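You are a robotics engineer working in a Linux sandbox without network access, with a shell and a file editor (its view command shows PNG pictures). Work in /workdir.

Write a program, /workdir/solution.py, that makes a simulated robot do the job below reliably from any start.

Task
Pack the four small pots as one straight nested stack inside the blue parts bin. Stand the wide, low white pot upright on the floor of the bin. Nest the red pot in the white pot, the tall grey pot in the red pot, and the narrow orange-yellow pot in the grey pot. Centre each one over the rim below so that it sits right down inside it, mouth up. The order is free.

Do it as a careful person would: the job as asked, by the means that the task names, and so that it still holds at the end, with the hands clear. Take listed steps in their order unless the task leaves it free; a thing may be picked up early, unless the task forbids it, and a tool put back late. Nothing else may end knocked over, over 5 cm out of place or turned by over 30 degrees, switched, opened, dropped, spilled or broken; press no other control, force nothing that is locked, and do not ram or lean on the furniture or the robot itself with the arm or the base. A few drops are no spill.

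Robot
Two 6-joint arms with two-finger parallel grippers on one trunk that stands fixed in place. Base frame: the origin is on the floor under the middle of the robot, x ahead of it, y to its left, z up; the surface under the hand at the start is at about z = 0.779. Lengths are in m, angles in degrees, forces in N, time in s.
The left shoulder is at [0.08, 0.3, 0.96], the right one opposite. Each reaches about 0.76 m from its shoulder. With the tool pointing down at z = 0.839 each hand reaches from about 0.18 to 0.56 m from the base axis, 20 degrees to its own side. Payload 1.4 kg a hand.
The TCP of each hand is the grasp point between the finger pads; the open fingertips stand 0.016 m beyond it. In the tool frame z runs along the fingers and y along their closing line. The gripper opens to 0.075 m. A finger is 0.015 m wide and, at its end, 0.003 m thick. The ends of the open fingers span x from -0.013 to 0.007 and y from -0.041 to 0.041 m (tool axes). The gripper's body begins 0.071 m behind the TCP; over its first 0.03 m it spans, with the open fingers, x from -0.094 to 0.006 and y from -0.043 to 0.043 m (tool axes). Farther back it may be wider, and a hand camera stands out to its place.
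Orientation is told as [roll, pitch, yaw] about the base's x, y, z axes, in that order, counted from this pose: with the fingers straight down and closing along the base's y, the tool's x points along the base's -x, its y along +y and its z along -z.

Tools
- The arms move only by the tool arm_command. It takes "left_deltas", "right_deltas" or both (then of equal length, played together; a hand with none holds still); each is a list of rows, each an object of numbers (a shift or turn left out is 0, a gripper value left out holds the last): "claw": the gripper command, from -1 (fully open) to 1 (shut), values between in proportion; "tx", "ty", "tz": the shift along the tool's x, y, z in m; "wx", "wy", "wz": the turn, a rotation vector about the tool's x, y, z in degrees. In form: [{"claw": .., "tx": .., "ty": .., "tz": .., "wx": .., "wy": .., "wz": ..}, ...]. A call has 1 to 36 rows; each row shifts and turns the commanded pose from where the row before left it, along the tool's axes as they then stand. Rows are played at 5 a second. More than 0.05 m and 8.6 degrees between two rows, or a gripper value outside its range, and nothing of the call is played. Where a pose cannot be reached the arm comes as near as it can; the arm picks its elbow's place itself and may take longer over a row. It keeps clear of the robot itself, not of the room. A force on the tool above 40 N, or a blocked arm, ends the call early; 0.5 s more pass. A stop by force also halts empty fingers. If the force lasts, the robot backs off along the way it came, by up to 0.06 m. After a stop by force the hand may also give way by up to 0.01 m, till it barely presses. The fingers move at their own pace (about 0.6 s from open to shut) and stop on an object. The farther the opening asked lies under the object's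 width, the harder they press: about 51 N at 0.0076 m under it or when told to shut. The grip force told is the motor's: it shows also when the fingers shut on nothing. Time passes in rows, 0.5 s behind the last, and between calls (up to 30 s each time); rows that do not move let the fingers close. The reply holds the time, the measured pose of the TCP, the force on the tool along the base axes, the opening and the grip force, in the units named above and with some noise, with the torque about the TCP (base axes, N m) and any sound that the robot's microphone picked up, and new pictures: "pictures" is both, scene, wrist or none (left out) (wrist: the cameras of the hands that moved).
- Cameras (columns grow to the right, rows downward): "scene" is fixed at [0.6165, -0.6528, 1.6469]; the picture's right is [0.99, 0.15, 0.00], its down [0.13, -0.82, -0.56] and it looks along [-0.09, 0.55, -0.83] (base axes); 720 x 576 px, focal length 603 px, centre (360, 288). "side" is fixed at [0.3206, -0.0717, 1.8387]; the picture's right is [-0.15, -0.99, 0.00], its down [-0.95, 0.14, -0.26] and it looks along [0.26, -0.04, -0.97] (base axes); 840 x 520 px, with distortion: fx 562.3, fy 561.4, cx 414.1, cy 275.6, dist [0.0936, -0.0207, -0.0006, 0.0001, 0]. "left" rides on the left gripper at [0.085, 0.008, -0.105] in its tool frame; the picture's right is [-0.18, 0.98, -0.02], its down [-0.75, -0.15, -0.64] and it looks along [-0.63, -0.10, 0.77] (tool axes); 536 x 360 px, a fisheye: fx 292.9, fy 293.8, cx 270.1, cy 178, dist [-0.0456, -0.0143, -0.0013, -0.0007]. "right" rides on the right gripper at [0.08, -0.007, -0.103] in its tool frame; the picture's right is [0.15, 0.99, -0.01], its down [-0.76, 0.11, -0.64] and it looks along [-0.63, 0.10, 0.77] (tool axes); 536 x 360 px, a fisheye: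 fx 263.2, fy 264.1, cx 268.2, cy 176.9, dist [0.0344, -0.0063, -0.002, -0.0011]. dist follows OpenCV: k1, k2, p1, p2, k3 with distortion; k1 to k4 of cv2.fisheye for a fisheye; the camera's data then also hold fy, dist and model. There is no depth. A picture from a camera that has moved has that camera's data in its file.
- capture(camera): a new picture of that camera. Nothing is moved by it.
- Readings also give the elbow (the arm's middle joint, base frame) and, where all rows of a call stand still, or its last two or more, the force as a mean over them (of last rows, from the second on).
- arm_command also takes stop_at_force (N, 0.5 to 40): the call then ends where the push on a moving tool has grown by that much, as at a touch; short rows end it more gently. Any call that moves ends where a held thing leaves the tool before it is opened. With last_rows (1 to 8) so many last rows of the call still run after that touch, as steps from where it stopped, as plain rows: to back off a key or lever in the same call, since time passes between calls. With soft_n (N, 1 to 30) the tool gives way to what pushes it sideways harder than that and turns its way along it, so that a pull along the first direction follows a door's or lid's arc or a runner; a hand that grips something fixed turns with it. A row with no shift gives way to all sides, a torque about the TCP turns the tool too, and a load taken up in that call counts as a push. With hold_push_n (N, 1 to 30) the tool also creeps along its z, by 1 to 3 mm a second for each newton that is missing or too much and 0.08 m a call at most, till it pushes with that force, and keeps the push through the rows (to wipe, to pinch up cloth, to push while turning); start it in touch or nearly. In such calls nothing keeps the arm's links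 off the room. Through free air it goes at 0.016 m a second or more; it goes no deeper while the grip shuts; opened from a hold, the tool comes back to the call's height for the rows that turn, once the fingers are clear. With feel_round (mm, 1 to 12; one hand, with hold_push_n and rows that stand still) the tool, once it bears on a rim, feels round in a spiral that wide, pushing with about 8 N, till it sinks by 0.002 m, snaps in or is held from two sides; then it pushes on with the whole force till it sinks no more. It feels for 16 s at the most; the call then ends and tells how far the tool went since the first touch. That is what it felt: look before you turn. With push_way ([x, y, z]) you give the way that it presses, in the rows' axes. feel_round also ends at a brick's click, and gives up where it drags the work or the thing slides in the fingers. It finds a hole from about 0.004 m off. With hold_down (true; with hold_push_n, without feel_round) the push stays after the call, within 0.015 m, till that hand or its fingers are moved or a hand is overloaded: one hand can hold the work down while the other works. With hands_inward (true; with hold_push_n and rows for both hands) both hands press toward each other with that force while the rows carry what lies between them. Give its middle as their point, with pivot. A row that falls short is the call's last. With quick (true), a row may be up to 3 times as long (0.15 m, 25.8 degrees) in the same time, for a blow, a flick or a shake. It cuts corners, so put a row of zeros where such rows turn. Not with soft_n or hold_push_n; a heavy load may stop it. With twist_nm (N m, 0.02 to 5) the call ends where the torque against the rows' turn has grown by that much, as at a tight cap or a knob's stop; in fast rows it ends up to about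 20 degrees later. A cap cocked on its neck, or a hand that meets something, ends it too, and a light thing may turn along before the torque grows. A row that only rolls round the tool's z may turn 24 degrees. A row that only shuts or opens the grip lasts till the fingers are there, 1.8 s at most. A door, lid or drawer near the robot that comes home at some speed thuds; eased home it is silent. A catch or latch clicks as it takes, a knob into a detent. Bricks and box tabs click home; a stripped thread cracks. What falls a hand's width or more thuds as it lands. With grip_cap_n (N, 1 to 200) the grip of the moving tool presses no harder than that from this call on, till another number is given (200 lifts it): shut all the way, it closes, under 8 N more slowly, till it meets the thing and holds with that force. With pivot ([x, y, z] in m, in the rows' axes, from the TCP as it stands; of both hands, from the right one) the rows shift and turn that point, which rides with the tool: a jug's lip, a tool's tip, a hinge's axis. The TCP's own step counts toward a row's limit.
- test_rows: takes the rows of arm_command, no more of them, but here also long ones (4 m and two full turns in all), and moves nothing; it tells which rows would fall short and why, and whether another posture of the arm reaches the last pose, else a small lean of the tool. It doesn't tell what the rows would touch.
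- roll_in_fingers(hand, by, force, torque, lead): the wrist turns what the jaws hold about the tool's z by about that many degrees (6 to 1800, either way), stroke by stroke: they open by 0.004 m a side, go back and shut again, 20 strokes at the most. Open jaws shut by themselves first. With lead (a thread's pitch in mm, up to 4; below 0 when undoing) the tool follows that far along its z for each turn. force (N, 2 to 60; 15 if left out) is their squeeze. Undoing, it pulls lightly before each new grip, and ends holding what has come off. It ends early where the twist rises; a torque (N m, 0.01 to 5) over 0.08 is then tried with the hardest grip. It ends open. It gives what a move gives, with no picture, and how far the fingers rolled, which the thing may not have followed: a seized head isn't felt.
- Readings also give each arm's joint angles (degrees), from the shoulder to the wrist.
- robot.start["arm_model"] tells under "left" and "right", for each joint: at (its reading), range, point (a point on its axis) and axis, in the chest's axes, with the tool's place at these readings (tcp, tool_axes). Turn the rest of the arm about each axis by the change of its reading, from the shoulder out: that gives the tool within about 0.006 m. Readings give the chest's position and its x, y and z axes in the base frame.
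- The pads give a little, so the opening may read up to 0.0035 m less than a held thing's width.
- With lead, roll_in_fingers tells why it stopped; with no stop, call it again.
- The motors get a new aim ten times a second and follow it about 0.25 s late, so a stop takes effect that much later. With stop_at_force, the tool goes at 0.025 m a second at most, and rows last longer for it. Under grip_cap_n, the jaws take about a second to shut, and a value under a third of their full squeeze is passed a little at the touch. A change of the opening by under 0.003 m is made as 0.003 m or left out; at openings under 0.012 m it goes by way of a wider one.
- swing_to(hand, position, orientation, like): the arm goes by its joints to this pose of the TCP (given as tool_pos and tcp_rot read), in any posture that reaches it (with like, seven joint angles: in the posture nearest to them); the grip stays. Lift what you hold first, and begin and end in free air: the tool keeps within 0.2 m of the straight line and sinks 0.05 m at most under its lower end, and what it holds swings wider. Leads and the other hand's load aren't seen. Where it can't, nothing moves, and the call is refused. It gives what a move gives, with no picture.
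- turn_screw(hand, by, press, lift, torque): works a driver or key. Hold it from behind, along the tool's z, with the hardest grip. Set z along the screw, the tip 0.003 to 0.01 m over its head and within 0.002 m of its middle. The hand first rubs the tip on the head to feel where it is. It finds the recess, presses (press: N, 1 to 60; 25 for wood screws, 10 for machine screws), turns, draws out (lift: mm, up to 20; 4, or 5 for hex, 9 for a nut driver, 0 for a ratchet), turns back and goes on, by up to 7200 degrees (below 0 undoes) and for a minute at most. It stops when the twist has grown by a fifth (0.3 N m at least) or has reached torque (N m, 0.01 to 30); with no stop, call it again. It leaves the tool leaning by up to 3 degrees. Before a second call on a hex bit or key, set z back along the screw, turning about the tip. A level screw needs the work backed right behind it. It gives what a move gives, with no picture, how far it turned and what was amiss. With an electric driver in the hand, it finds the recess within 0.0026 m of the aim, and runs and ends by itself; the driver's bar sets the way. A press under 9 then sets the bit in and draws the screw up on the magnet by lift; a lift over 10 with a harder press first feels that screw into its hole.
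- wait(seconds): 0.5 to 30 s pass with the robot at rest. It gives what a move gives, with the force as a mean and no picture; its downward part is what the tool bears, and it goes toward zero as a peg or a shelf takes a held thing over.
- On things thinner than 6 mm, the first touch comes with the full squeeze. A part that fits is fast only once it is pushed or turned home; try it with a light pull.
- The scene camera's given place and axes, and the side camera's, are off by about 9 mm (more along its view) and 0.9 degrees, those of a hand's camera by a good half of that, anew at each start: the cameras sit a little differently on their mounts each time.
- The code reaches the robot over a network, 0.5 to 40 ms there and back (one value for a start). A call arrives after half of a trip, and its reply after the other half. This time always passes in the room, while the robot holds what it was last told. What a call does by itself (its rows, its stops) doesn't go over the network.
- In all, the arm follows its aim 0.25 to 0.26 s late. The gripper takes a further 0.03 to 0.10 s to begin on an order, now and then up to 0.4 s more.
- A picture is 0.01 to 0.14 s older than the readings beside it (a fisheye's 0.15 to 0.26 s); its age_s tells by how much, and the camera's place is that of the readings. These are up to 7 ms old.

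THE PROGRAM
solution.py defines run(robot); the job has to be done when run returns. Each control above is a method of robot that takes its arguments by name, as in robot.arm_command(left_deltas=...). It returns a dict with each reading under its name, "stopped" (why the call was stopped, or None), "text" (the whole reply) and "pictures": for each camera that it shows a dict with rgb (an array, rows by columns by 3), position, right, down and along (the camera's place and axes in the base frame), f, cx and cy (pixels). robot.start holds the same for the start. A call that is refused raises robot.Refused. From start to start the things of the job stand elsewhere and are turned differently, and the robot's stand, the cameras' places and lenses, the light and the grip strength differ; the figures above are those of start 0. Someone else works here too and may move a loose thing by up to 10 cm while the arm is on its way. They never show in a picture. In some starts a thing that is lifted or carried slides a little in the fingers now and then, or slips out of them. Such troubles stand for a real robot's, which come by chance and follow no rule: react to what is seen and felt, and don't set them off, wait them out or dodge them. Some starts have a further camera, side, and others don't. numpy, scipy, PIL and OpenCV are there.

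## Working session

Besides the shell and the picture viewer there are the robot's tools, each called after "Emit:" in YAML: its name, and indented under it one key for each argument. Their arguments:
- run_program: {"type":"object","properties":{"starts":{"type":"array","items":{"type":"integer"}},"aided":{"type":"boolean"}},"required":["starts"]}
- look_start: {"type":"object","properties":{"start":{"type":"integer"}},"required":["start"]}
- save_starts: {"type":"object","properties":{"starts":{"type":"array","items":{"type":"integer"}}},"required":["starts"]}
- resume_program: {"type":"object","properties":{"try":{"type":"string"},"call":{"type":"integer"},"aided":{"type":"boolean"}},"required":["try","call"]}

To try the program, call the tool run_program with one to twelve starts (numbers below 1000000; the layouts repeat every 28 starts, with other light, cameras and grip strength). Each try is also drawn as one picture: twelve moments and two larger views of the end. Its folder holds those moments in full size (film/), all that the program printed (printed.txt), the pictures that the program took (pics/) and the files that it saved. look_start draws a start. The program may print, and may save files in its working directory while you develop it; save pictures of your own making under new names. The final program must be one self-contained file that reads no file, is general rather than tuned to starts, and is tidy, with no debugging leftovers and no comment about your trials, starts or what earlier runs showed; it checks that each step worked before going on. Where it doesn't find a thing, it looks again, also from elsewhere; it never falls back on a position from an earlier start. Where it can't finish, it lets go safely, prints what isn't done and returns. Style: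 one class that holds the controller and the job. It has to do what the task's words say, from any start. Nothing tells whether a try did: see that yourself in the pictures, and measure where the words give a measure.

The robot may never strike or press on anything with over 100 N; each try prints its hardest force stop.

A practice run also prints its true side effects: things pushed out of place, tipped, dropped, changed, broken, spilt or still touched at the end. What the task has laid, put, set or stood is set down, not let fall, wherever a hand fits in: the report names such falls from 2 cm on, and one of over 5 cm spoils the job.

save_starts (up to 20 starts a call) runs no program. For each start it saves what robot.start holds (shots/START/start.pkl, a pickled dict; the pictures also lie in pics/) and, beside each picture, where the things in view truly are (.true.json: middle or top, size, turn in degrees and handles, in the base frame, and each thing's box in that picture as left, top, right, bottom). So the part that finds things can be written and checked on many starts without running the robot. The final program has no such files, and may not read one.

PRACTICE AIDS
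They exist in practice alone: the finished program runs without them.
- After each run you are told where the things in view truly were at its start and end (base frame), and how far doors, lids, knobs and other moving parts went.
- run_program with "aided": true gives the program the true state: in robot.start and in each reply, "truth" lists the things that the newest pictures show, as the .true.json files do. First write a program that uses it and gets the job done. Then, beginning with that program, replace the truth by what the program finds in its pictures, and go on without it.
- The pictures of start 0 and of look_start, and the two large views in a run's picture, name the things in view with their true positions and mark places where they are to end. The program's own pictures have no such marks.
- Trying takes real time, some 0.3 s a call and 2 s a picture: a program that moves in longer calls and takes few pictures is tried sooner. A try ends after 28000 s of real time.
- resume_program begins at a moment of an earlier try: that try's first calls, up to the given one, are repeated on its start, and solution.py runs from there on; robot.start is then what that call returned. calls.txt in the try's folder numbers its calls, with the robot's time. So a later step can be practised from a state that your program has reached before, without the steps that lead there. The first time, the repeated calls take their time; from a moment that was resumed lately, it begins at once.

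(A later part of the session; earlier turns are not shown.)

```bash
cd /workdir && ls && wc -l src/*.py && cat build.sh
```

```text
build.sh
exp
mont.py
o1
o2
pics
runs
shots
show.py
sol_dev.py
solution.py
src
start0
v
  448 src/a_head.py
  122 src/c_core.py
  231 src/d_see.py
  134 src/e_move.py
  138 src/f_plan.py
  397 src/g_job.py
    5 src/z_dev.py
 1475 total
cat src/[a-z]_*.py > sol_dev.py
( cat sol_dev.py; echo; echo "NOSIDE=${1:-0}"; cat exp/harness.py ) > solution.py
python3 -c "import solution"
```

```bash
cd /workdir && cat src/g_job.py
```

```text
    # ------------------------------------------------------------ finding the things

    def look(self, *cameras):
        return [self.view(camera, self.robot.capture(camera=camera)["pictures"][camera]) for camera in cameras]

    def confirm(self, views, name, majority=0):
        """Fit a thing in these views, and keep the fit if they bear it out.  None: they cannot tell."""
        before = self.mean.copy(), self.cov.copy()
        verdicts = [self.register(view, name) for view in views]
        if verdicts.count(True) >= max(1, verdicts.count(False) + majority):
            self.checked(name, views, verdicts)  # DEV
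            return True
        self.mean, self.cov = before
        self.checked(name, views, verdicts)  # DEV
        return False if False in verdicts else None

    def track(self, views, name):
        """Confirm a thing where it stood on the bench, or else search for it."""
        if name in self.things:
            self.unsettle(name, 0.004)
            if self.confirm(views, name):
                return True
        pose, merit = self.find_bin(views) if name == "bin" else self.find_pot(views, name)
        if merit > 0.15:
            self.locate(name, pose, np.zeros(6))
            self.unsettle(name, 0.012)
            if self.confirm(views, name):
                return True
        if name != "bin":
            self.things.pop(name, None)
        return False

    def survey(self):
        """Draw the arms back and look for the bin and the loose pots; returns those not seen from anywhere."""
        missing = [name for name in (*COLOURED, "grey", "white") if name not in self.stack]
        for aside, posture in itertools.product((0, 0.3, -0.3), (FOLDED, LOOKOUT)):
            middle = self.pose("bin")[:3, 3] if "bin" in self.things else np.array([0.6, 0, 0])
            for hand in HANDS:
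                self.fold(hand, middle + [0, aside, 0], posture)
            views = self.look(*self.fixed, *HANDS)
            if "bin" not in missing or self.track(views, "bin"):
                missing = [name for name in missing if name != "bin" and not self.track(views, name)]
                self.find_edge(views)
            if not missing:
                break
        return missing

    def gauge(self, views, name):
        """How high the top pot sits over its place in the stack; None if it is not seen there."""
        below = BELOW[name][0]
        rest, heights = self.rest(name), np.arange(-0.006, 0.05, 0.002) if below in POTS else np.zeros(1)
        shifts = grid(*2 * [np.arange(-0.026, 0.0261, 0.002)], [0])
        merits = np.tile(-np.square(shifts / 0.007).sum(1), (len(heights), 1))
        for row, height in zip(merits, heights):
            self.locate(name, frame(rest + height * UP), np.zeros(6))
            for view, pot in itertools.product(views, self.stack[-2:]):
                edges = self.outline(view, pot)
                if len(edges.points):
                    merit, shown = self.judge(view, pot, edges, shifts @ self.eye(view)[:3, :3])
                    row += merit - 0.15 * shown
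        level, best = np.unravel_index(merits.argmax(), merits.shape)
        self.note("gauge", name, shifts[best] * 1000, np.round(merits.max(1)).astype(int))  # DEV
        # The white pot stands flat, and so does the red one once it is down.
        loose = 0 if name == "white" else 0.2 if name == "red" and heights[level] < STUCK else 1
        spread = [0.0015, 0.0015, *loose * np.array([0.003, DEG, DEG]), 0]
        self.locate(name, frame(rest + loose * heights[level] * UP), spread, below)
        self.mean[self.slots["white"][:3]] += shifts[best] @ self.pose("bin")[:3, :3]
        self.unsettle("white", 0.003)
        seen = self.confirm(views, self.tallest(), majority=1)
        if seen and name in COLOURED:
            band = apply(self.pose(name), corners_of(name)[20:] * 0.9)
            seen = any(sample(view.colour[name] * view.valid, project(view, self.eye(view), band)).mean() > 0.15
                       for view in views)
        return None if seen is False else self.pose(name)[2, 3] - self.rest(name)[2]

    def inspect(self):
        """Look at the stack from close by, and gauge the pot on top."""
        top = self.rest(self.stack[-1])
        hand, other = sorted(HANDS, key=lambda side: np.linalg.norm(top - self.arms[side].base))
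        way = unit((top - self.arms[hand].base) * [1, 1, 0])
        goal = frame(np.r_[(top - 0.06 * way)[:2], self.bench() + 0.2],
                     about(2, np.arctan2(way[1], way[0])) @ about(1, -10 * DEG) @ DOWN)
        self.fold(other, top)
        self.travel(hand, self.tool(hand, self.joints(hand, self.within_reach(hand, goal), 40 * DEG)[0]), OPEN)
        views = self.look(*self.fixed, hand, other)
        self.track(views, "bin")
        return self.gauge(views, self.stack[-1])

    def tallest(self):
        return max(self.stack, key=lambda name: self.mouth(name)[2])

    def follow_stack(self, views, slid):
        """Fit the bin and the stack in it, which may have slid by about so much; False if they are gone."""
        def there(name, base):
            for shift in (slid, 0.01):
                self.unsettle(base, shift)
                if self.confirm(views, name) is not False:
                    return True
            return False

        return there("bin", "bin") and (not self.stack or there(self.tallest(), "white"))

    def rest(self, name):
        """Where the foot of a pot belongs."""
        below, floor = BELOW[name]
        if below == "bin":
            return apply(self.pose("bin"), self.spot[None])[0] + floor * UP
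        return np.r_[self.mouth(below)[:2], self.pose(below)[2, 3] + floor]

    def stack_up(self, name):
        """Take a pot to be in its place, until a look at the stack says otherwise."""
        self.locate(name, frame(self.rest(name)), np.zeros(6), BELOW[name][0])
        self.stack.append(name)

    # ------------------------------------------------------------ handling the pots

    def holds(self, move):
        width = self.reading[move.hand + "_width"]
        return 0.0007 < width < 0.014 if move.grasp.side else 0.05 < width < 2 * POTS[move.name][0] + 0.0025

    def trouble(self, move, cameras, slid):
        """Look again at a held pot and at the stack, and tell what is not where it should be."""
        if not self.holds(move):
            raise RuntimeError(f"the {move.name} pot is not in the fingers")
        views = self.look(*cameras)
        steady = self.follow_stack(views, slid)
        for shift, tilt in ((0.002, 3 * DEG), (0.006, 10 * DEG)):
            self.unsettle(move.name, shift, tilt)
            if self.confirm(views, move.name):
                return None if steady else "the bin or the stack is no longer where it was"
        return f"the {move.name} pot has slid in the fingers"

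    def watch(self, move, cameras, slid=0.0005):
        """Look again; on the way into the bin, any trouble is a setback."""
        trouble = self.trouble(move, cameras, slid)
        if trouble and move.final:
            raise RuntimeError(trouble)

    def taking(self, move, distance):
        """The tool's pose at this distance from its grasp."""
        heading = frame(rot=about(2, move.take))
        return self.pose(move.name) @ heading @ shifted(move.grasp.take, distance * move.grasp.back)

    def approach(self, move):
        """Bring the open fingers round a pot, steering by the hand's camera."""
        name, hand = move.name, move.hand
        planned = self.pose(name)[:3, 3]
        self.travel(hand, self.taking(move, 0.05), move.grasp.wide)
        for height, cameras in ((0.026, (hand, *self.fixed)), (0, (hand,))):
            views = self.look(*cameras)
            self.unsettle("white" if name in self.stack else name, 0.006)
            if not self.confirm(views, name) or np.linalg.norm(self.pose(name)[:3, 3] - planned) > 0.025:
                raise RuntimeError(f"the {name} pot is no longer where it was")
            if not height:
                self.settle(hand, self.taking(move, 0.026), [0.002, 0.002, 0.004])
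            miss = self.settle(hand, self.taking(move, height), 0.002 if name in self.stack else 0.003)
        if np.linalg.norm(miss) > 0.009:
            raise RuntimeError(f"the fingers did not get round the {name} pot")

    def pick(self, move):
        """Take a pot and lift it a little."""
        name, hand, grasp = move.name, move.hand, move.grasp
        self.approach(move)
        shut = 0 if grasp.side else 0.046
        width = self.grip(hand, shut)
        # Only a narrow band of a stuck pot is bare: the width tells if the fingers are over or under it.
        for _ in range(4 if name in self.stack else 0):
            self.tell(move, "band")  # DEV
            if self.holds(move):
                break
            self.grip(hand, grasp.wide)
            self.settle(hand, shifted(self.tool(hand), (0.003 if width > 0.05 else -0.003) * UP), 0.0015)
            width = self.grip(hand, shut)
        if not self.holds(move):
            raise RuntimeError(f"the fingers missed the {name} pot")
        held = np.linalg.inv(grasp.leave)
        if not grasp.tips:
            met = np.linalg.inv(self.tool(hand)) @ self.pose(name) @ frame(rot=about(2, move.take))
            held = shifted(met, [0, held[1, 3] - met[1, 3], 0])
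        self.locate(name, self.tool(hand) @ held, np.zeros(6), hand)
        self.stack = [pot for pot in self.stack if pot != name]
        self.fallen.discard(name)
        self.unsettle(name, 0.008 if grasp.tips else 0.002, 4 * DEG)
        self.settle(hand, shifted(self.tool(hand), 0.018 * UP), 0.008)
        self.watch(move, (hand, *self.fixed))
        self.tell(move, "lifted")  # DEV
        grasp.leave = np.linalg.inv(self.pose(name)) @ self.tool(hand)

    def lead(self, move, foot, lean=0.0):
        """The tool's pose that holds the pot with its foot there, and the foot in tool axes."""
        held = nudged(self.things[move.name].origin, self.value(move.name))
        pot = frame(foot, about(2, move.leave)) @ leaning(move.name, move.grasp.side, lean)
        return pot @ np.linalg.inv(held), held[:3, 3]

    def bring(self, move, foot, tolerance, lean=0.0):
        goal, point = self.lead(move, foot, lean)
        return self.settle(move.hand, goal, tolerance, point)

    def stand(self, move):
        """Set the held pot on the bench or on the floor of the bin."""
        def foot(height):
            return (self.rest(move.name) if move.final else np.r_[move.spot[:2], self.bench()]) + height * UP

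        def hover(height):
            goal, point = self.lead(move, foot(height))
            self.settle(move.hand, self.within_reach(move.hand, goal), 0.005, point)

        low = max(0.028, move.drop + 2 * POTS[move.name][1] * np.sin(move.lean) + 0.01)
        heights = (BIN[2] + 0.02, low) if move.final else (low,)
        self.travel(move.hand, self.lead(move, foot(heights[0]))[0])
        for height in heights:
            hover(height)
            self.watch(move, (move.hand, *self.fixed))
            hover(height)
            self.tell(move, "hover")  # DEV
        miss = self.bring(move, foot(move.drop), [0.006, 0.006, 0.003], move.lean)
        self.tell(move, "down")  # DEV
        if miss[2] < -LET_GO:
            raise RuntimeError(f"the {move.name} pot does not come down")

    def enter(self, move):
        """Centre the held pot over the rim below and dip it in, trying a little aside if it lands on the rim."""
        name, hand, below = move.name, move.hand, BELOW[move.name][0]
        cameras = (hand, *self.fixed, HANDS[hand == "left"])
        self.travel(hand, self.lead(move, np.r_[self.mouth(below)[:2], self.bench() + BIN[2] + 0.04])[0])
        self.watch(move, cameras, 0.002)
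        for attempt in range(8):
            aside = 0.0005 * attempt * about(2, 2.4 * attempt)[:, 0]
            self.bring(move, self.mouth(below) + 0.009 * UP, 0.003)
            for _ in range(3):
                self.watch(move, cameras)
                off = np.linalg.norm((self.pose(name)[:3, 3] - self.mouth(below) - aside)[:2])
                self.bring(move, self.mouth(below) + aside + 0.005 * UP, [0.001, 0.001, 0.003])
                if off < 0.003:
                    break
            self.tell(move, "hover")  # DEV
            self.glide(hand, self.lead(move, self.mouth(below) + aside - 0.018 * UP)[0], 0.004)
            trouble = self.trouble(move, cameras, 0.002)
            self.tell(move, "entered")  # DEV
            if not trouble and self.pose(name)[2, 3] < self.mouth(below)[2] - 0.009:
                return
        raise RuntimeError(f"the {name} pot does not enter the {below} pot")

    def lower(self, move):
        """Let the held pot down inside the one below, as far as the fingers can follow."""
        end = self.rest(move.name) + move.drop * UP
        if not move.grasp.side:
            fingers = hand_balls(move.hand, OPEN)[:36]
            lowest = (apply(self.lead(move, end)[0], fingers[:, :3])[:, 2] - fingers[:, 3]).min()
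            end[2] += self.mouth(BELOW[move.name][0])[2] + 0.002 - lowest
        miss = self.bring(move, end, [0.004, 0.004, 0.0025])
        self.tell(move, "down")  # DEV
        if miss[2] < -LET_GO:
            raise RuntimeError(f"the {move.name} pot does not come down")

    def release(self, move):
        """Open the fingers and draw them up out of the pot."""
        foot = np.r_[self.pose(move.name)[:2, 3], self.bench()]
        self.grip(move.hand, move.grasp.free)
        if move.final:
            self.stack_up(move.name)
        else:
            self.locate(move.name, frame(foot), [0.004, 0.004, 0, 0, 0, 0])
        self.move = None
        self.settle(move.hand, shifted(self.tool(move.hand), 0.03 * UP), 0.008)

    def transfer(self, move):
        """Carry out a planned move from the grasp to the release."""
        self.move, stuck = move, move.name in self.stack
        self.pick(move)
        if stuck:
            self.bring(move, self.pose(move.name)[:3, 3], 0.004)
        elif move.final:
            costs = self.final_stances(move.hand, move.name, [move.grasp], self.rest(move.name)[None])
            finish, _, _, heading = np.unravel_index(costs.argmin(), costs.shape)
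            (_, move.lean, move.drop), move.leave = finishes_of(move.name)[finish], HEADINGS[heading]
            self.note("finish", round(move.lean / DEG), move.drop, "cost", costs.min())  # DEV
        if not (move.final and self.stack):
            self.stand(move)
        else:
            if not stuck:
                self.enter(move)
            self.lower(move)
        self.release(move)

    def drag(self, move):
        """Hook a finger over a pot's near rim and slide the pot closer, rising so as not to bear on it."""
        self.move, self.drags = move, self.drags + 1
        self.approach(move)
        hook = shifted(self.taking(move, 0), -0.003 * UP)
        way = unit((self.arms[move.hand].base - hook[:3, 3]) * [1, 1, 0])
        self.settle(move.hand, hook, 0.002)
        self.glide(move.hand, shifted(hook, 0.034 * way + 0.007 * UP), 0.0015)
        self.move = None
        self.glide(move.hand, shifted(self.tool(move.hand), 0.03 * UP), 0.004)

    def carries(self, move):
        return move.name in self.things and self.things[move.name].holder == move.hand

    def break_off(self):
        """End a move that has failed: set down what is still held, and take the fingers clear."""
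        move = self.move
        name, hand = move.name, move.hand
        if self.carries(move) and not self.holds(move):
            self.fallen.add(name)
            del self.things[name]
            if np.linalg.norm((self.tool(hand)[:3, 3] - self.rest(name))[:2]) < 0.08:
                self.stack_up(name)
        else:
            self.snags.append(self.tool(hand, self.arms[hand].goal))
        if self.carries(move):
            spots, costs = self.free_spots(name)
            holds = [(move.grasp.leave, move.grasp.free)]
            costs = costs[:, None] + self.stances(hand, holds, frame(spots), 0.025, [])[:, 0]
            spot, heading = np.unravel_index(costs.argmin(), costs.shape)
            move.final, move.spot, move.leave, move.lean, move.drop = False, spots[spot], HEADINGS[heading], 0, 0
            self.stand(move)
            self.release(move)
        else:
            self.grip(hand, move.grasp.wide)
            self.move = None
            self.settle(hand, shifted(self.tool(hand) @ frame(-0.02 * UP), 0.025 * UP), 0.015)

    def let_go(self):
        """Lower a pot that cannot be taken anywhere until it bears on something, and release it."""
        self.move.final = False
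        self.bring(self.move, np.r_[self.pose(self.move.name)[:2, 3], self.bench()], 0.005)
        self.release(self.move)

    # ------------------------------------------------------------ the job

    def step(self):
        """Check the stack, and make the next move unless the job is done."""
        while self.stack:
            name, self.nested = self.stack[-1], len(self.stack) - 1
            height = self.inspect()
            self.tell(SimpleNamespace(name=name, hand="left"), f"RESULT {height}")  # DEV
            if height is None:
                del self.things[self.stack.pop()]
            elif height < STUCK:
                break
            else:
                self.retire()
                self.transfer(self.plan_turn(name))
                return
        self.nested = len(self.stack)
        if self.nested < len(POTS):
            name, missing = list(POTS)[self.nested], self.survey()
            if name in missing and "bin" not in missing:
                # It may lie on its side, or be in the stack after all.
                self.fallen.add(name)
                self.stack_up(name)
            if name in missing:
                raise RuntimeError("not found: " + ", ".join(missing))
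            if not self.stack:
                self.spot = self.choose_spot()
            hook = self.plan_drag(name) if name == "orange" else None
            if hook:
                self.drag(hook)
            else:
                self.transfer(self.plan(name))

    def begin(self):
        """Calibrate the hands' cameras and draw the arms up and back."""
        for hand in HANDS:
            self.calibrate_mount(hand, self.robot.start["pictures"][hand])
        for hand in HANDS:
            self.glide(hand, shifted(self.tool(hand), 0.09 * UP), 0.03)
            self.follow(hand, [FOLDED])

    def retire(self):
        for hand in HANDS:
            self.fold(hand, self.pose("bin")[:3, 3] if "bin" in self.things else self.arms[hand].base + [1, 0, 0])

    def attempt(self, action):
        """Carry out an action; a setback ends it and is printed."""
        try:
            action()
        except (RuntimeError, self.robot.Refused) as setback:
            print(f"Setback: {setback}")
            self.note("SETBACK", setback)  # DEV

    def run(self):
        self.attempt(self.begin)
        for _ in range(24):
            self.attempt(self.step)
            for remedy in (self.break_off, self.break_off, self.break_off, self.let_go):
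                if self.move:
                    self.attempt(remedy)
            if self.nested == len(POTS) or self.move:
                break
        if not self.move:
            self.attempt(self.retire)
        left = ", ".join(list(POTS)[self.nested:])
        print(f"Not done: these pots are not nested in the bin: {left}." if left else "The four pots are nested in the bin.")
```

```bash
cd /workdir && cat src/a_head.py
```

```text
"""Nest four pots (white, red, grey, orange) as one stack inside the blue parts bin.

One Kalman filter holds the places of the things together with the errors of the
cameras and arms; it is fed by fitting outlines to the pictures.  A sampling planner
chooses grasps that are in reach and clear, and the last centimetres of every pick
and placement are steered by the hand's camera.  Lengths are in m, angles in rad.
"""
import itertools
from types import SimpleNamespace

import cv2
import numpy as np
from scipy import ndimage
from scipy.spatial import ConvexHull, cKDTree
from scipy.spatial.transform import Rotation

DEG = np.pi / 180
UP = np.array([0.0, 0.0, 1.0])
HANDS = ("left", "right")

# The arm: link lengths, the TCP from the wrist's centre, and each joint's lag by friction.
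SHOULDER, UPPER_ARM, FOREARM, WRIST = 0.02, 0.264, 0.2522, 0.074
ELBOW_STRAIGHT = 13.76 * DEG
TCP_OFFSET = np.array([0.044, 0.0, 0.1663])
JOINT_LAG = np.array([0.2, 0.7, 0.5, 0.45, 0.3, 0.3]) * DEG
JOINT_RANGE = np.array([[-138, -83, 4, -86, -86, -116], [138, 113, 171, 86, 86, 116]]) * DEG
FOLDED = np.array([0, -40, 130, 50, 0, 0]) * DEG
LOOKOUT = np.array([0, 10, 65, 80, 0, 0]) * DEG
DOWN = np.diag([-1.0, 1.0, -1.0])
OPEN = 0.075
# How far the tool may lie from where the joint model puts it.
PLAY = np.array(3 * [0.0025] + 3 * [0.4 * DEG])

# The +y finger in tool axes, y counted from its pad: its outline as the hand's camera
# sees it, and the corners of its solid.
MIRROR = np.array([1.0, -1.0, 1.0])
FINGER_OUTLINE = np.array([
    [-0.0507, 0.0022, -0.0367], [-0.0069, -0.0003, 0.0129], [0.006, 0.0001, 0.0165],
    [0.0068, 0.0029, 0.016], [0.007, 0.0076, -0.0113], [0.0069, 0.0239, -0.0501],
    [0.0038, 0.0256, -0.0653]])
FINGER_SOLID = np.vstack([FINGER_OUTLINE, [[0.004, 0.003, -0.066], [-0.09, 0.003, -0.066],
                                           [-0.09, 0.02, -0.066]]])
# The middle of each hand camera's housing, in tool axes.
HOUSING = {"left": (0.091, 0.009, -0.12), "right": (0.091, -0.009, -0.12)}
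PALM_SOLID = np.array(list(itertools.product((-0.094, 0.004), (-0.05, 0.05), (-0.1, -0.062))))

# Nominal shapes; the size of each thing is measured as a scale on them.
# Pots, from the outermost inward: rim radius, foot radius, height.
POTS = {"white": (0.0436, 0.0385, 0.0504), "red": (0.0386, 0.0335, 0.0702),
        "grey": (0.0353, 0.0311, 0.1104), "orange": (0.0319, 0.028, 0.08)}
# The bin: half width, half length, height, height of the low front, length of the slope.
BIN = (0.0725, 0.1112, 0.1154, 0.0535, 0.0485)
# What each pot stands in, and how high over the foot of that its floor or taper stops it.
BELOW = {"white": ("bin", 0.004), "red": ("white", 0.004), "grey": ("red", 0.0235), "orange": ("grey", 0.02)}
# The depth of the bench in front of the cabinet that stands on it.
STRIP = 0.405
COLOURED = ("bin", "red", "orange")

# The planner's costs: of setting a pot down for a new grasp, of a grasp at full stretch,
# and of what is not worth trying.
REGRASP, STRAINED, HOPELESS = 4.0, 10.0, 300.0
HEADINGS = np.arange(0, 360, 4) * DEG
# Heights of a pot over its place: above the first it has stuck; up to the second it may be let go.
STUCK, LET_GO = 0.0125, 0.018


# ---------------------------------------------------------------- geometry

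def unit(v):
    return v / np.maximum(np.linalg.norm(v, axis=-1, keepdims=True), 1e-12)


def turn(vector):
    """Rotation matrix of a rotation vector."""
    return cv2.Rodrigues(np.asarray(vector, float))[0]


def about(axis, angle):
    """Rotation matrices about the coordinate axis 0, 1 or 2."""
    i, j = (axis + 1) % 3, (axis + 2) % 3
    rot = np.zeros(np.shape(angle) + (3, 3))
    rot[..., axis, axis] = 1
    rot[..., i, i] = rot[..., j, j] = np.cos(angle)
    rot[..., j, i] = np.sin(angle)
    rot[..., i, j] = -rot[..., j, i]
    return rot


def frame(place=(0, 0, 0), rot=np.eye(3)):
    """4 x 4 poses from places and rotation matrices."""
    place = np.asarray(place, float)
    pose = np.zeros(np.broadcast_shapes(place.shape[:-1], rot.shape[:-2]) + (4, 4))
    pose[..., :3, :3], pose[..., :3, 3], pose[..., 3, 3] = rot, place, 1
    return pose


def apply(pose, points):
    return points @ np.swapaxes(pose[..., :3, :3], -1, -2) + pose[..., None, :3, 3]


def shifted(pose, shift):
    return frame(pose[..., :3, 3] + shift, pose[..., :3, :3])


def nudged(pose, twist):
    """The pose shifted, and turned about its own origin, along the outer axes."""
    return frame(pose[..., :3, 3] + twist[:3], turn(twist[3:6]) @ pose[..., :3, :3])


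def difference(goal, pose):
    """The twist that nudges the pose to the goal."""
    spin = Rotation.from_matrix(goal[:3, :3] @ pose[:3, :3].T).as_rotvec()
    return np.r_[goal[:3, 3] - pose[:3, 3], spin]


def grid(*axes):
    return np.stack(np.meshgrid(*axes, indexing="ij"), -1).reshape(-1, len(axes))


def steeply(excess):
    return np.exp(np.minimum(excess, 8))


def midpoints(count):
    return (np.arange(count) + 0.5) / count


def blocked(points, eye, faces, solid):
    """Which points lie behind a solid face of a convex body, seen from the eye."""
    slope = (points - eye) @ faces[:, :3].T + 1e-12
    hit = -(faces[:, :3] @ eye + faces[:, 3]) / slope
    enter, leave = np.where(slope < 0, hit, -np.inf), np.where(slope > 0, hit, np.inf)
    first, last = enter.max(1), leave.min(1)
    return (first < last) & (last > 0) & (
        (first < 1) & solid[enter.argmax(1)] | (last < 1) & solid[leave.argmin(1)])


# ---------------------------------------------------------------- kinematics

def chain(base, q):
    """Points and axes of the six joints, and the tool's pose."""
    swing = about(2, q[..., 0])
    pitch = np.cumsum(q[..., 1:4], -1)
    upper, fore, hand = (swing @ about(1, angle) for angle in
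                         (pitch[..., 0], pitch[..., 1] - ELBOW_STRAIGHT, pitch[..., 2]))
    shoulder = base + SHOULDER * swing[..., 0]
    elbow = shoulder + UPPER_ARM * upper[..., 2]
    wrist = elbow + FOREARM * fore[..., 2]
    centre = wrist + WRIST * hand[..., 2]
    rot = hand @ about(0, q[..., 4]) @ about(2, q[..., 5])
    points = np.stack([base + 0 * elbow, shoulder, elbow, wrist, centre, centre], -2)
    axes = np.stack([swing[..., 2]] + 3 * [swing[..., 1]] + [hand[..., 0], rot[..., 2]], -2)
    return points, axes, frame(centre + rot @ TCP_OFFSET, rot)


def joints_for(base, pose, least_bend):
    """Joint angles that come nearest to tool poses, and the reach left (below 0: too far)."""
    centre = pose[..., :3, 3] - pose[..., :3, :3] @ TCP_OFFSET - base
    swing = np.arctan2(centre[..., 1], centre[..., 0])
    rot = about(2, -swing) @ pose[..., :3, :3]
    pitch = np.arctan2(rot[..., 0, 2], rot[..., 2, 2]) % (2 * np.pi)
    out = np.hypot(centre[..., 0], centre[..., 1]) - SHOULDER - WRIST * np.sin(pitch)
    up = centre[..., 2] - WRIST * np.cos(pitch)
    span = np.hypot(out, up)
    bend = np.arccos(np.clip((span ** 2 - UPPER_ARM ** 2 - FOREARM ** 2)
                             / (2 * UPPER_ARM * FOREARM), -1, np.cos(least_bend)))
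    lean = np.arctan2(out, up) - np.arctan2(FOREARM * np.sin(bend),
                                            UPPER_ARM + FOREARM * np.cos(bend))
    elbow = bend + ELBOW_STRAIGHT
    q = np.stack([swing, lean, elbow, pitch - lean - elbow,
                  np.arcsin(np.clip(-rot[..., 1, 2], -1, 1)),
                  np.arctan2(rot[..., 1, 0], rot[..., 1, 1])], -1)
    return q, UPPER_ARM + FOREARM - span


def between(start, goal, step):
    """Poses on the straight way to the goal, about a step apart."""
    twist = difference(goal, start)
    count = int(max(np.linalg.norm(twist[:3]), 0.2 * np.linalg.norm(twist[3:])) / step) + 1
    return np.array([nudged(start, twist * (i + 1) / count) for i in range(count)])


def rows_through(base, path):
    """Rows that lead from the first joint angles of a path through the others, easing out."""
    def steps(part):
        poses = chain(base, np.array(part))[2]
        moves = np.linalg.inv(poses[:-1]) @ poses[1:]
        return np.c_[moves[:, :3, 3], Rotation.from_matrix(moves[:, :3, :3]).as_rotvec() / DEG]

    fine = [path[0]]
    for start, end in zip(path, path[1:]):
        for count in itertools.count(2):
            part = np.linspace(start, end, count)
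            if (np.linalg.norm(steps(part).reshape(-1, 2, 3), axis=2) < (0.04, 8)).all():
                break
        fine += list(part[1:])
    fine[-1:] = [fine[-2] + share * (fine[-1] - fine[-2]) for share in (0.55, 0.85, 1)]
    return [dict(zip(("tx", "ty", "tz", "wx", "wy", "wz"), row)) for row in steps(fine).tolist()]


# ---------------------------------------------------------------- pictures

def pixels(view, points):
    """Pixels of points given in the camera's axes."""
    x, y, z = np.moveaxis(points, -1, 0)
    k = view.dist
    if view.fisheye:
        r = np.hypot(x, y) + 1e-9
        angle = np.minimum(np.arctan2(r, z), 1.45)
        s = angle * angle
        gain = angle * (1 + s * (k[0] + s * (k[1] + s * (k[2] + s * k[3])))) / r
        u, v = x * gain, y * gain
    else:
        z = np.maximum(z, 1e-3)
        x, y = x / z, y / z
        s = np.minimum(x * x + y * y, 1.5)
        gain = 1 + s * (k[0] + s * (k[1] + s * k[4])) + 2 * (k[2] * y + k[3] * x) * (s < 1.5)
        u, v = x * gain + k[3] * s, y * gain + k[2] * s
    return np.stack([u, v], -1) * view.focal + view.centre


def project(view, eye, points):
    return pixels(view, (points - eye[:3, 3]) @ eye[:3, :3])


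def project_edges(view, eye, points, tangents):
    """Pixels of edge points and the unit normals there."""
    at = project(view, eye, points)
    along = unit(project(view, eye, points + 1e-3 * tangents) - at)
    return at, along[..., ::-1] * [-1, 1]


def sample(image, at):
    """Bilinear look-up for an array of pixels of any shape."""
    flat = at.reshape(-1, 2).astype(np.float32)
    rows = np.resize(flat, (-(-len(flat) // 512), 512, 2))
    found = cv2.remap(image, rows, None, cv2.INTER_LINEAR, borderMode=cv2.BORDER_CONSTANT)
    return found.reshape(-1, *image.shape[2:])[:len(flat)].reshape(at.shape[:-1] + image.shape[2:])


def make_view(name, picture):
    """A picture with its lens, its edge directions and its colour maps."""
    rgb = np.asarray(picture["rgb"], np.float32)
    image = cv2.GaussianBlur(rgb, (0, 0), 0.7)
    soft = np.log(cv2.GaussianBlur(rgb, (0, 0), 1.0) + 25)
    gx, gy = cv2.Sobel(soft, -1, 1, 0) / 8, cv2.Sobel(soft, -1, 0, 1) / 8
    xx, xy, yy = (cv2.GaussianBlur(g.sum(2), (0, 0), 0.8) for g in (gx * gx, gx * gy, gy * gy))
    noise = 5 * np.percentile(xx + yy, 40) + 0.012 ** 2
    cast = image[image.min(2) > 0.5 * image.max(2) + 20].sum(0, dtype=float) + 1e5
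    balanced = image * np.float32(cast.mean() / cast)
    r, g, b = np.moveaxis(balanced / (balanced.sum(2, keepdims=True) + 30), 2, 0)
    warm = r - b
    yellow = 2 * (g - b - 0.32 * warm)
    tints = {"bin": b - np.maximum(r, g), "red": np.minimum(warm - 0.04, 0.1 - yellow),
             "orange": np.minimum(warm - 0.015, 0.1 + yellow)}
    lit = cv2.morphologyEx((image.max(2) > 14).astype(np.uint8), cv2.MORPH_CLOSE, np.ones((15, 15)))
    u, _, vt = np.linalg.svd(np.column_stack([picture[k] for k in ("right", "down", "along")]))
    return SimpleNamespace(
        name=name, image=image, pose=frame(picture["position"], u @ vt),
        focal=np.array([picture["f"], picture.get("fy", picture["f"])]),
        centre=np.array([picture["cx"], picture["cy"]]) - 0.5,
        dist=np.r_[picture.get("dist", []), np.zeros(5)], fisheye=picture.get("model") == "fisheye",
        grain=np.dstack([xx - yy, 2 * xy]) / (xx + yy + np.float32(noise))[..., None],
        colour={k: np.clip((tint - 0.06) / 0.08, 0, 1) for k, tint in tints.items()},
        valid=cv2.erode(lit, np.ones((7, 7)), borderValue=0).astype(np.float32))


def edge_support(view, at, normals):
    """Near 1 where the picture has an edge that runs the expected way, else 0 or less."""
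    nx, ny = normals[..., 0], normals[..., 1]
    grain = sample(view.grain, at)
    return grain[..., 0] * (nx * nx - ny * ny) + grain[..., 1] * 2 * nx * ny


def nearest_edges(view, at, normals, reach):
    """Offsets along the normals to the likeliest edges, and how distinct these are."""
    steps = np.arange(-reach - 1, reach + 1.01, 0.5)
    side = normals[:, None, ::-1] * [-1.5, 1.5]
    line = at[:, None] + steps[:, None] * normals[:, None]
    shade = sum(sample(view.image, line + k * side) for k in (-1, 0, 1)) / 3
    slope = np.linalg.norm(shade[:, 4:] - shade[:, :-4], axis=2) / (shade.mean((1, 2))[:, None] + 30)
    before, here, after, steps = slope[:, :-2], slope[:, 1:-1], slope[:, 2:], steps[3:-3]
    merit = (here >= before) * (here > after) * here ** 0.7 * np.exp(-(steps / (0.9 * reach)) ** 2)
    best = np.arange(len(at)), merit.argmax(1)
    a, b, c, found = before[best], here[best], after[best], merit[best] > 0
    offset = steps[best[1]] + 0.25 * (a - c) / np.minimum(a - 2 * b + c, -1e-9)
    return np.where(found, offset, 0), found * b * b / (b * b + 0.06 ** 2)


# ---------------------------------------------------------------- shapes

def polyline(corners, counts):
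    """Points along a line of corners, with the line's direction at each."""
    runs = list(zip(corners, np.diff(corners, axis=0), counts))
    return (np.vstack([start + np.outer(midpoints(n), run) for start, run, n in runs]),
            np.vstack([np.tile(unit(run), (n, 1)) for _, run, n in runs]))


def corners_of(name):
    """Corners of a thing's convex hull in its own axes, from the middle of its foot."""
    if name == "bin":
        wide, long, high, front, slope = BIN
        side = ((long, 0), (long, high), (slope - long, high), (-long, front), (-long, 0))
        return np.array([[x, y, z] for x in (-wide, wide) for y, z in side])
    rim, foot, height = POTS[name]
    ring = about(2, 2 * np.pi * midpoints(20))[..., 0]
    return np.vstack([foot * ring, rim * ring + height * UP])


def bin_outline(eye, spacing):
    """Points and tangents of the bin's silhouette; the eye is in the bin's axes."""
    corners = corners_of("bin")
    ahead = unit(corners.mean(0) - eye)
    right = unit(np.cross(ahead, [0.3, 0.5, 0.01]))
    seen = (corners - eye) @ np.column_stack([right, np.cross(ahead, right), ahead])
    loop = ConvexHull(seen[:, :2] / np.maximum(seen[:, 2:], 1e-3)).vertices[::-1]
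    open_front = (loop % 5 == 2) & (np.roll(loop, -1) % 5 == 2)
    loop = corners[np.r_[loop, loop[0]]]
    lengths = np.linalg.norm(np.diff(loop, axis=0), axis=1) * ~open_front
    points, tangents = polyline(loop, np.ceil(lengths / spacing).astype(int))
    return points, tangents, np.full(len(points), spacing), np.ones(len(points), bool)


def pot_outline(name, eye, count, axis=UP):
    """Points, tangents, lengths and silhouette flags of the edges that a pot shows.

    The eyes, of which there may be many, and the points count from its foot.
    """
    rim, foot, height = POTS[name]
    level = (eye * axis).sum(-1, keepdims=True)
    flat = eye - level * axis
    distance = np.linalg.norm(flat, axis=-1, keepdims=True) + 1e-9
    graze = np.arccos(np.clip((foot + (rim - foot) * level / height) / distance, -1, 1))
    run, one = midpoints(count), np.ones_like(graze)
    near, far = (2 * run - 1) * graze, graze + 2 * run * (np.pi - graze)
    above, below = level > height, level < 0
    parts = [(near, 1, 2 * graze * rim * np.where(above, 1.5, 1), ~above, -1),
             (far, above, 2 * (np.pi - graze) * (rim * above + foot * below), True, 2 * above - 1),
             (near, 0, 2 * graze * foot * (1 if name in COLOURED else 0.5), True, 1),
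             (graze * np.sign(run - 0.5), 2 * run % 1, 2 * height * (graze > 0.3), True, 0)]
    angle, rise, length, outer, sense = (
        np.concatenate([part[k] * one * np.ones(count) for part in parts], -1) for k in range(5))
    toward, axis = (flat / distance)[..., None, :], np.asarray(axis)[..., None, :]
    beside = np.cross(axis, toward)
    cos, sin, rise, sense = (a[..., None] for a in (np.cos(angle), np.sin(angle), rise, sense))
    radial = cos * toward + sin * beside
    slant = radial * (rim - foot) + axis * height
    tangents = np.where(sense == 0, np.sign(sin) * slant / height, sense * (cos * beside - sin * toward))
    return radial * foot + rise * slant, tangents, length / count, outer > 0


def finger_outline(width):
    points, tangents = polyline(FINGER_OUTLINE + [0, width / 2, 0], (8, 3, 3, 5, 8, 3))
    return np.vstack([points, points * MIRROR]), np.vstack([tangents, -tangents * MIRROR])


def surface_of(name):
    """Points all over the walls of a thing, in its own axes."""
    corners = corners_of(name)
    if name == "bin":
        tops = polyline(corners[[1, 2, 3, 8, 7, 6, 1]], (30, 14, 24, 14, 30, 24))[0]
        tops = np.vstack([tops, tops * [0.925, 0.95, 1]])
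        feet = tops * [1, 1, 0]
    else:
        feet, tops = np.split(corners, 2)
    return np.linspace(feet, tops, 18).reshape(-1, 3)


def hand_balls(hand, width):
    """Centres and radii of balls that cover the hand and its camera, in tool axes."""
    back = polyline(np.array([[0.005, 0, 0.017, 0.002], [0.003, 0, -0.011, 0.004],
                              [-0.004, 0, -0.05, 0.012], [-0.006, 0, -0.066, 0.012]]), (4, 4, 1))[0]
    edge = np.linspace([-0.006, 0, 0.011, 0.002], [-0.075, 0, -0.064, 0.008], 9)
    finger = np.vstack([back, edge])
    finger[:, 1] = width / 2 + finger[:, 3]
    palm = grid([-0.005, -0.03, -0.058, -0.083], [-0.032, 0, 0.032], [-0.082], [0.014])
    wrist = [[-0.044, 0, z, 0.033] for z in (-0.115, -0.14, -0.166, -0.24)] + [[-0.09, 0, -0.166, 0.035]]
    boom = np.linspace([0, 0, -0.115, 0.007], [*HOUSING[hand], 0.007], 6)
    return np.vstack([finger, finger * [1, -1, 1, 1], palm, wrist, boom, [[*HOUSING[hand], 0.017]]])


def grasp_pose(name, side, tilt, depth, ahead=0.0):
    """The tool's pose in a pot's axes, tilted toward +x with its tips this deep under the rim.

    Side 1 or -1 pinches the wall on that side; side 0 centres the hand on the pot.
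    """
    rim, foot, height = POTS[name]
    rot = about(0, -side * (rim - foot) / height) @ about(1, -tilt) @ DOWN
    middle = 0.45 * depth * np.tan(tilt) - 0.01 * np.cos(tilt) ** 3
    tip = [(middle if side else min(middle + 0.003, 0.008)) + ahead, side * (rim - 0.002), height - depth]
    return frame(tip - rot @ FINGER_OUTLINE[2], rot)


def grasp_of(side, pose, cost, **special):
    """A way to hold a pot: the tool's pose and opening for taking it and for leaving it,
    the direction that the hand comes from, whether the pot tips as it is taken, and a cost."""
    wide, free = (0.026, 0.016) if side else (OPEN, OPEN)
    usual = dict(side=side, take=pose, wide=wide, leave=pose, free=free, back=UP, tips=False, cost=cost)
    return SimpleNamespace(**{**usual, **special})


def near_wall_grasp(name, side, lean, wide, cost):
    """A grasp of the wall that faces the arm: it reaches farthest, but tips the pot."""
    rim, _, height = POTS[name]
    pose = grasp_pose(name, side, 0, 0.014)
    hinge = frame([0, side * (rim - 0.002), height])
    take = hinge @ frame(rot=about(0, -side * lean)) @ np.linalg.inv(hinge) @ pose
    return grasp_of(side, pose, cost, tips=True, wide=wide, back=-take[:3, 2],
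                    take=take @ frame([0, side * (wide / 2 - 0.006), 0]))


def grasps_of(name, bare=1.0):
    """Ways to hold a pot whose wall is bare this far down from the rim.

    The empty pots are pinched by the wall; the filled orange one is held from outside.
    """
    grasps = []
    for tilt in np.array([0, 12, 22, 30, 37, 43, 48, 53, 57, 61, 65, 69, 72, 75, 77]) * DEG:
        steep = (tilt / (55 * DEG)) ** 4
        if name == "orange":
            # The flatter the hand, the higher its camera keeps it; fingers far short of the middle squeeze the pot out.
            depth = min(0.014 if tilt < 76 * DEG else 0.011, bare)
            for short in np.arange(0, 0.007, 0.002) if tilt > 63 * DEG else (0,):
                grasps.append(grasp_of(0, grasp_pose(name, 0, tilt, depth, -short), steep + (short / 0.003) ** 3))
        elif tilt < 70 * DEG:
            depth = min(0.016 if name == "white" else 0.019, 0.034 / np.tan(tilt + 1e-6), bare)
            grasps += [grasp_of(side, grasp_pose(name, side, tilt, depth), steep) for side in (1, -1)]
    if name != "orange":
        grasps += [near_wall_grasp(name, side, lean, 0.014 * (1 + np.tan(lean)), 5 + (lean / (50 * DEG)) ** 4)
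                   for side in (1, -1) for lean in np.array([40, 48, 55, 61, 66]) * DEG]
    return grasps


def finishes_of(name):
    """How far a pot may lean and how high it may be when it is let go, each with a cost; cheapest first.

    Where the bin's wall keeps the hand up, a pot is stood on the edge of its foot or sinks the last bit alone.
    """
    choices = grid(np.array([0, 18, 32] if name == "white" else [0]) * DEG, np.linspace(0, LET_GO, 3))
    return sorted(((lean / (11 * DEG)) ** 2 + (drop / 0.007) ** 3, lean, drop) for lean, drop in choices)


def leaning(name, side, lean):
    """The pose of a pot that stands on the edge of its foot with this side raised."""
    _, foot, height = POTS[name]
    return frame(np.sin(lean) * np.array([0, side * height / 4, foot]), about(0, side * lean))
```

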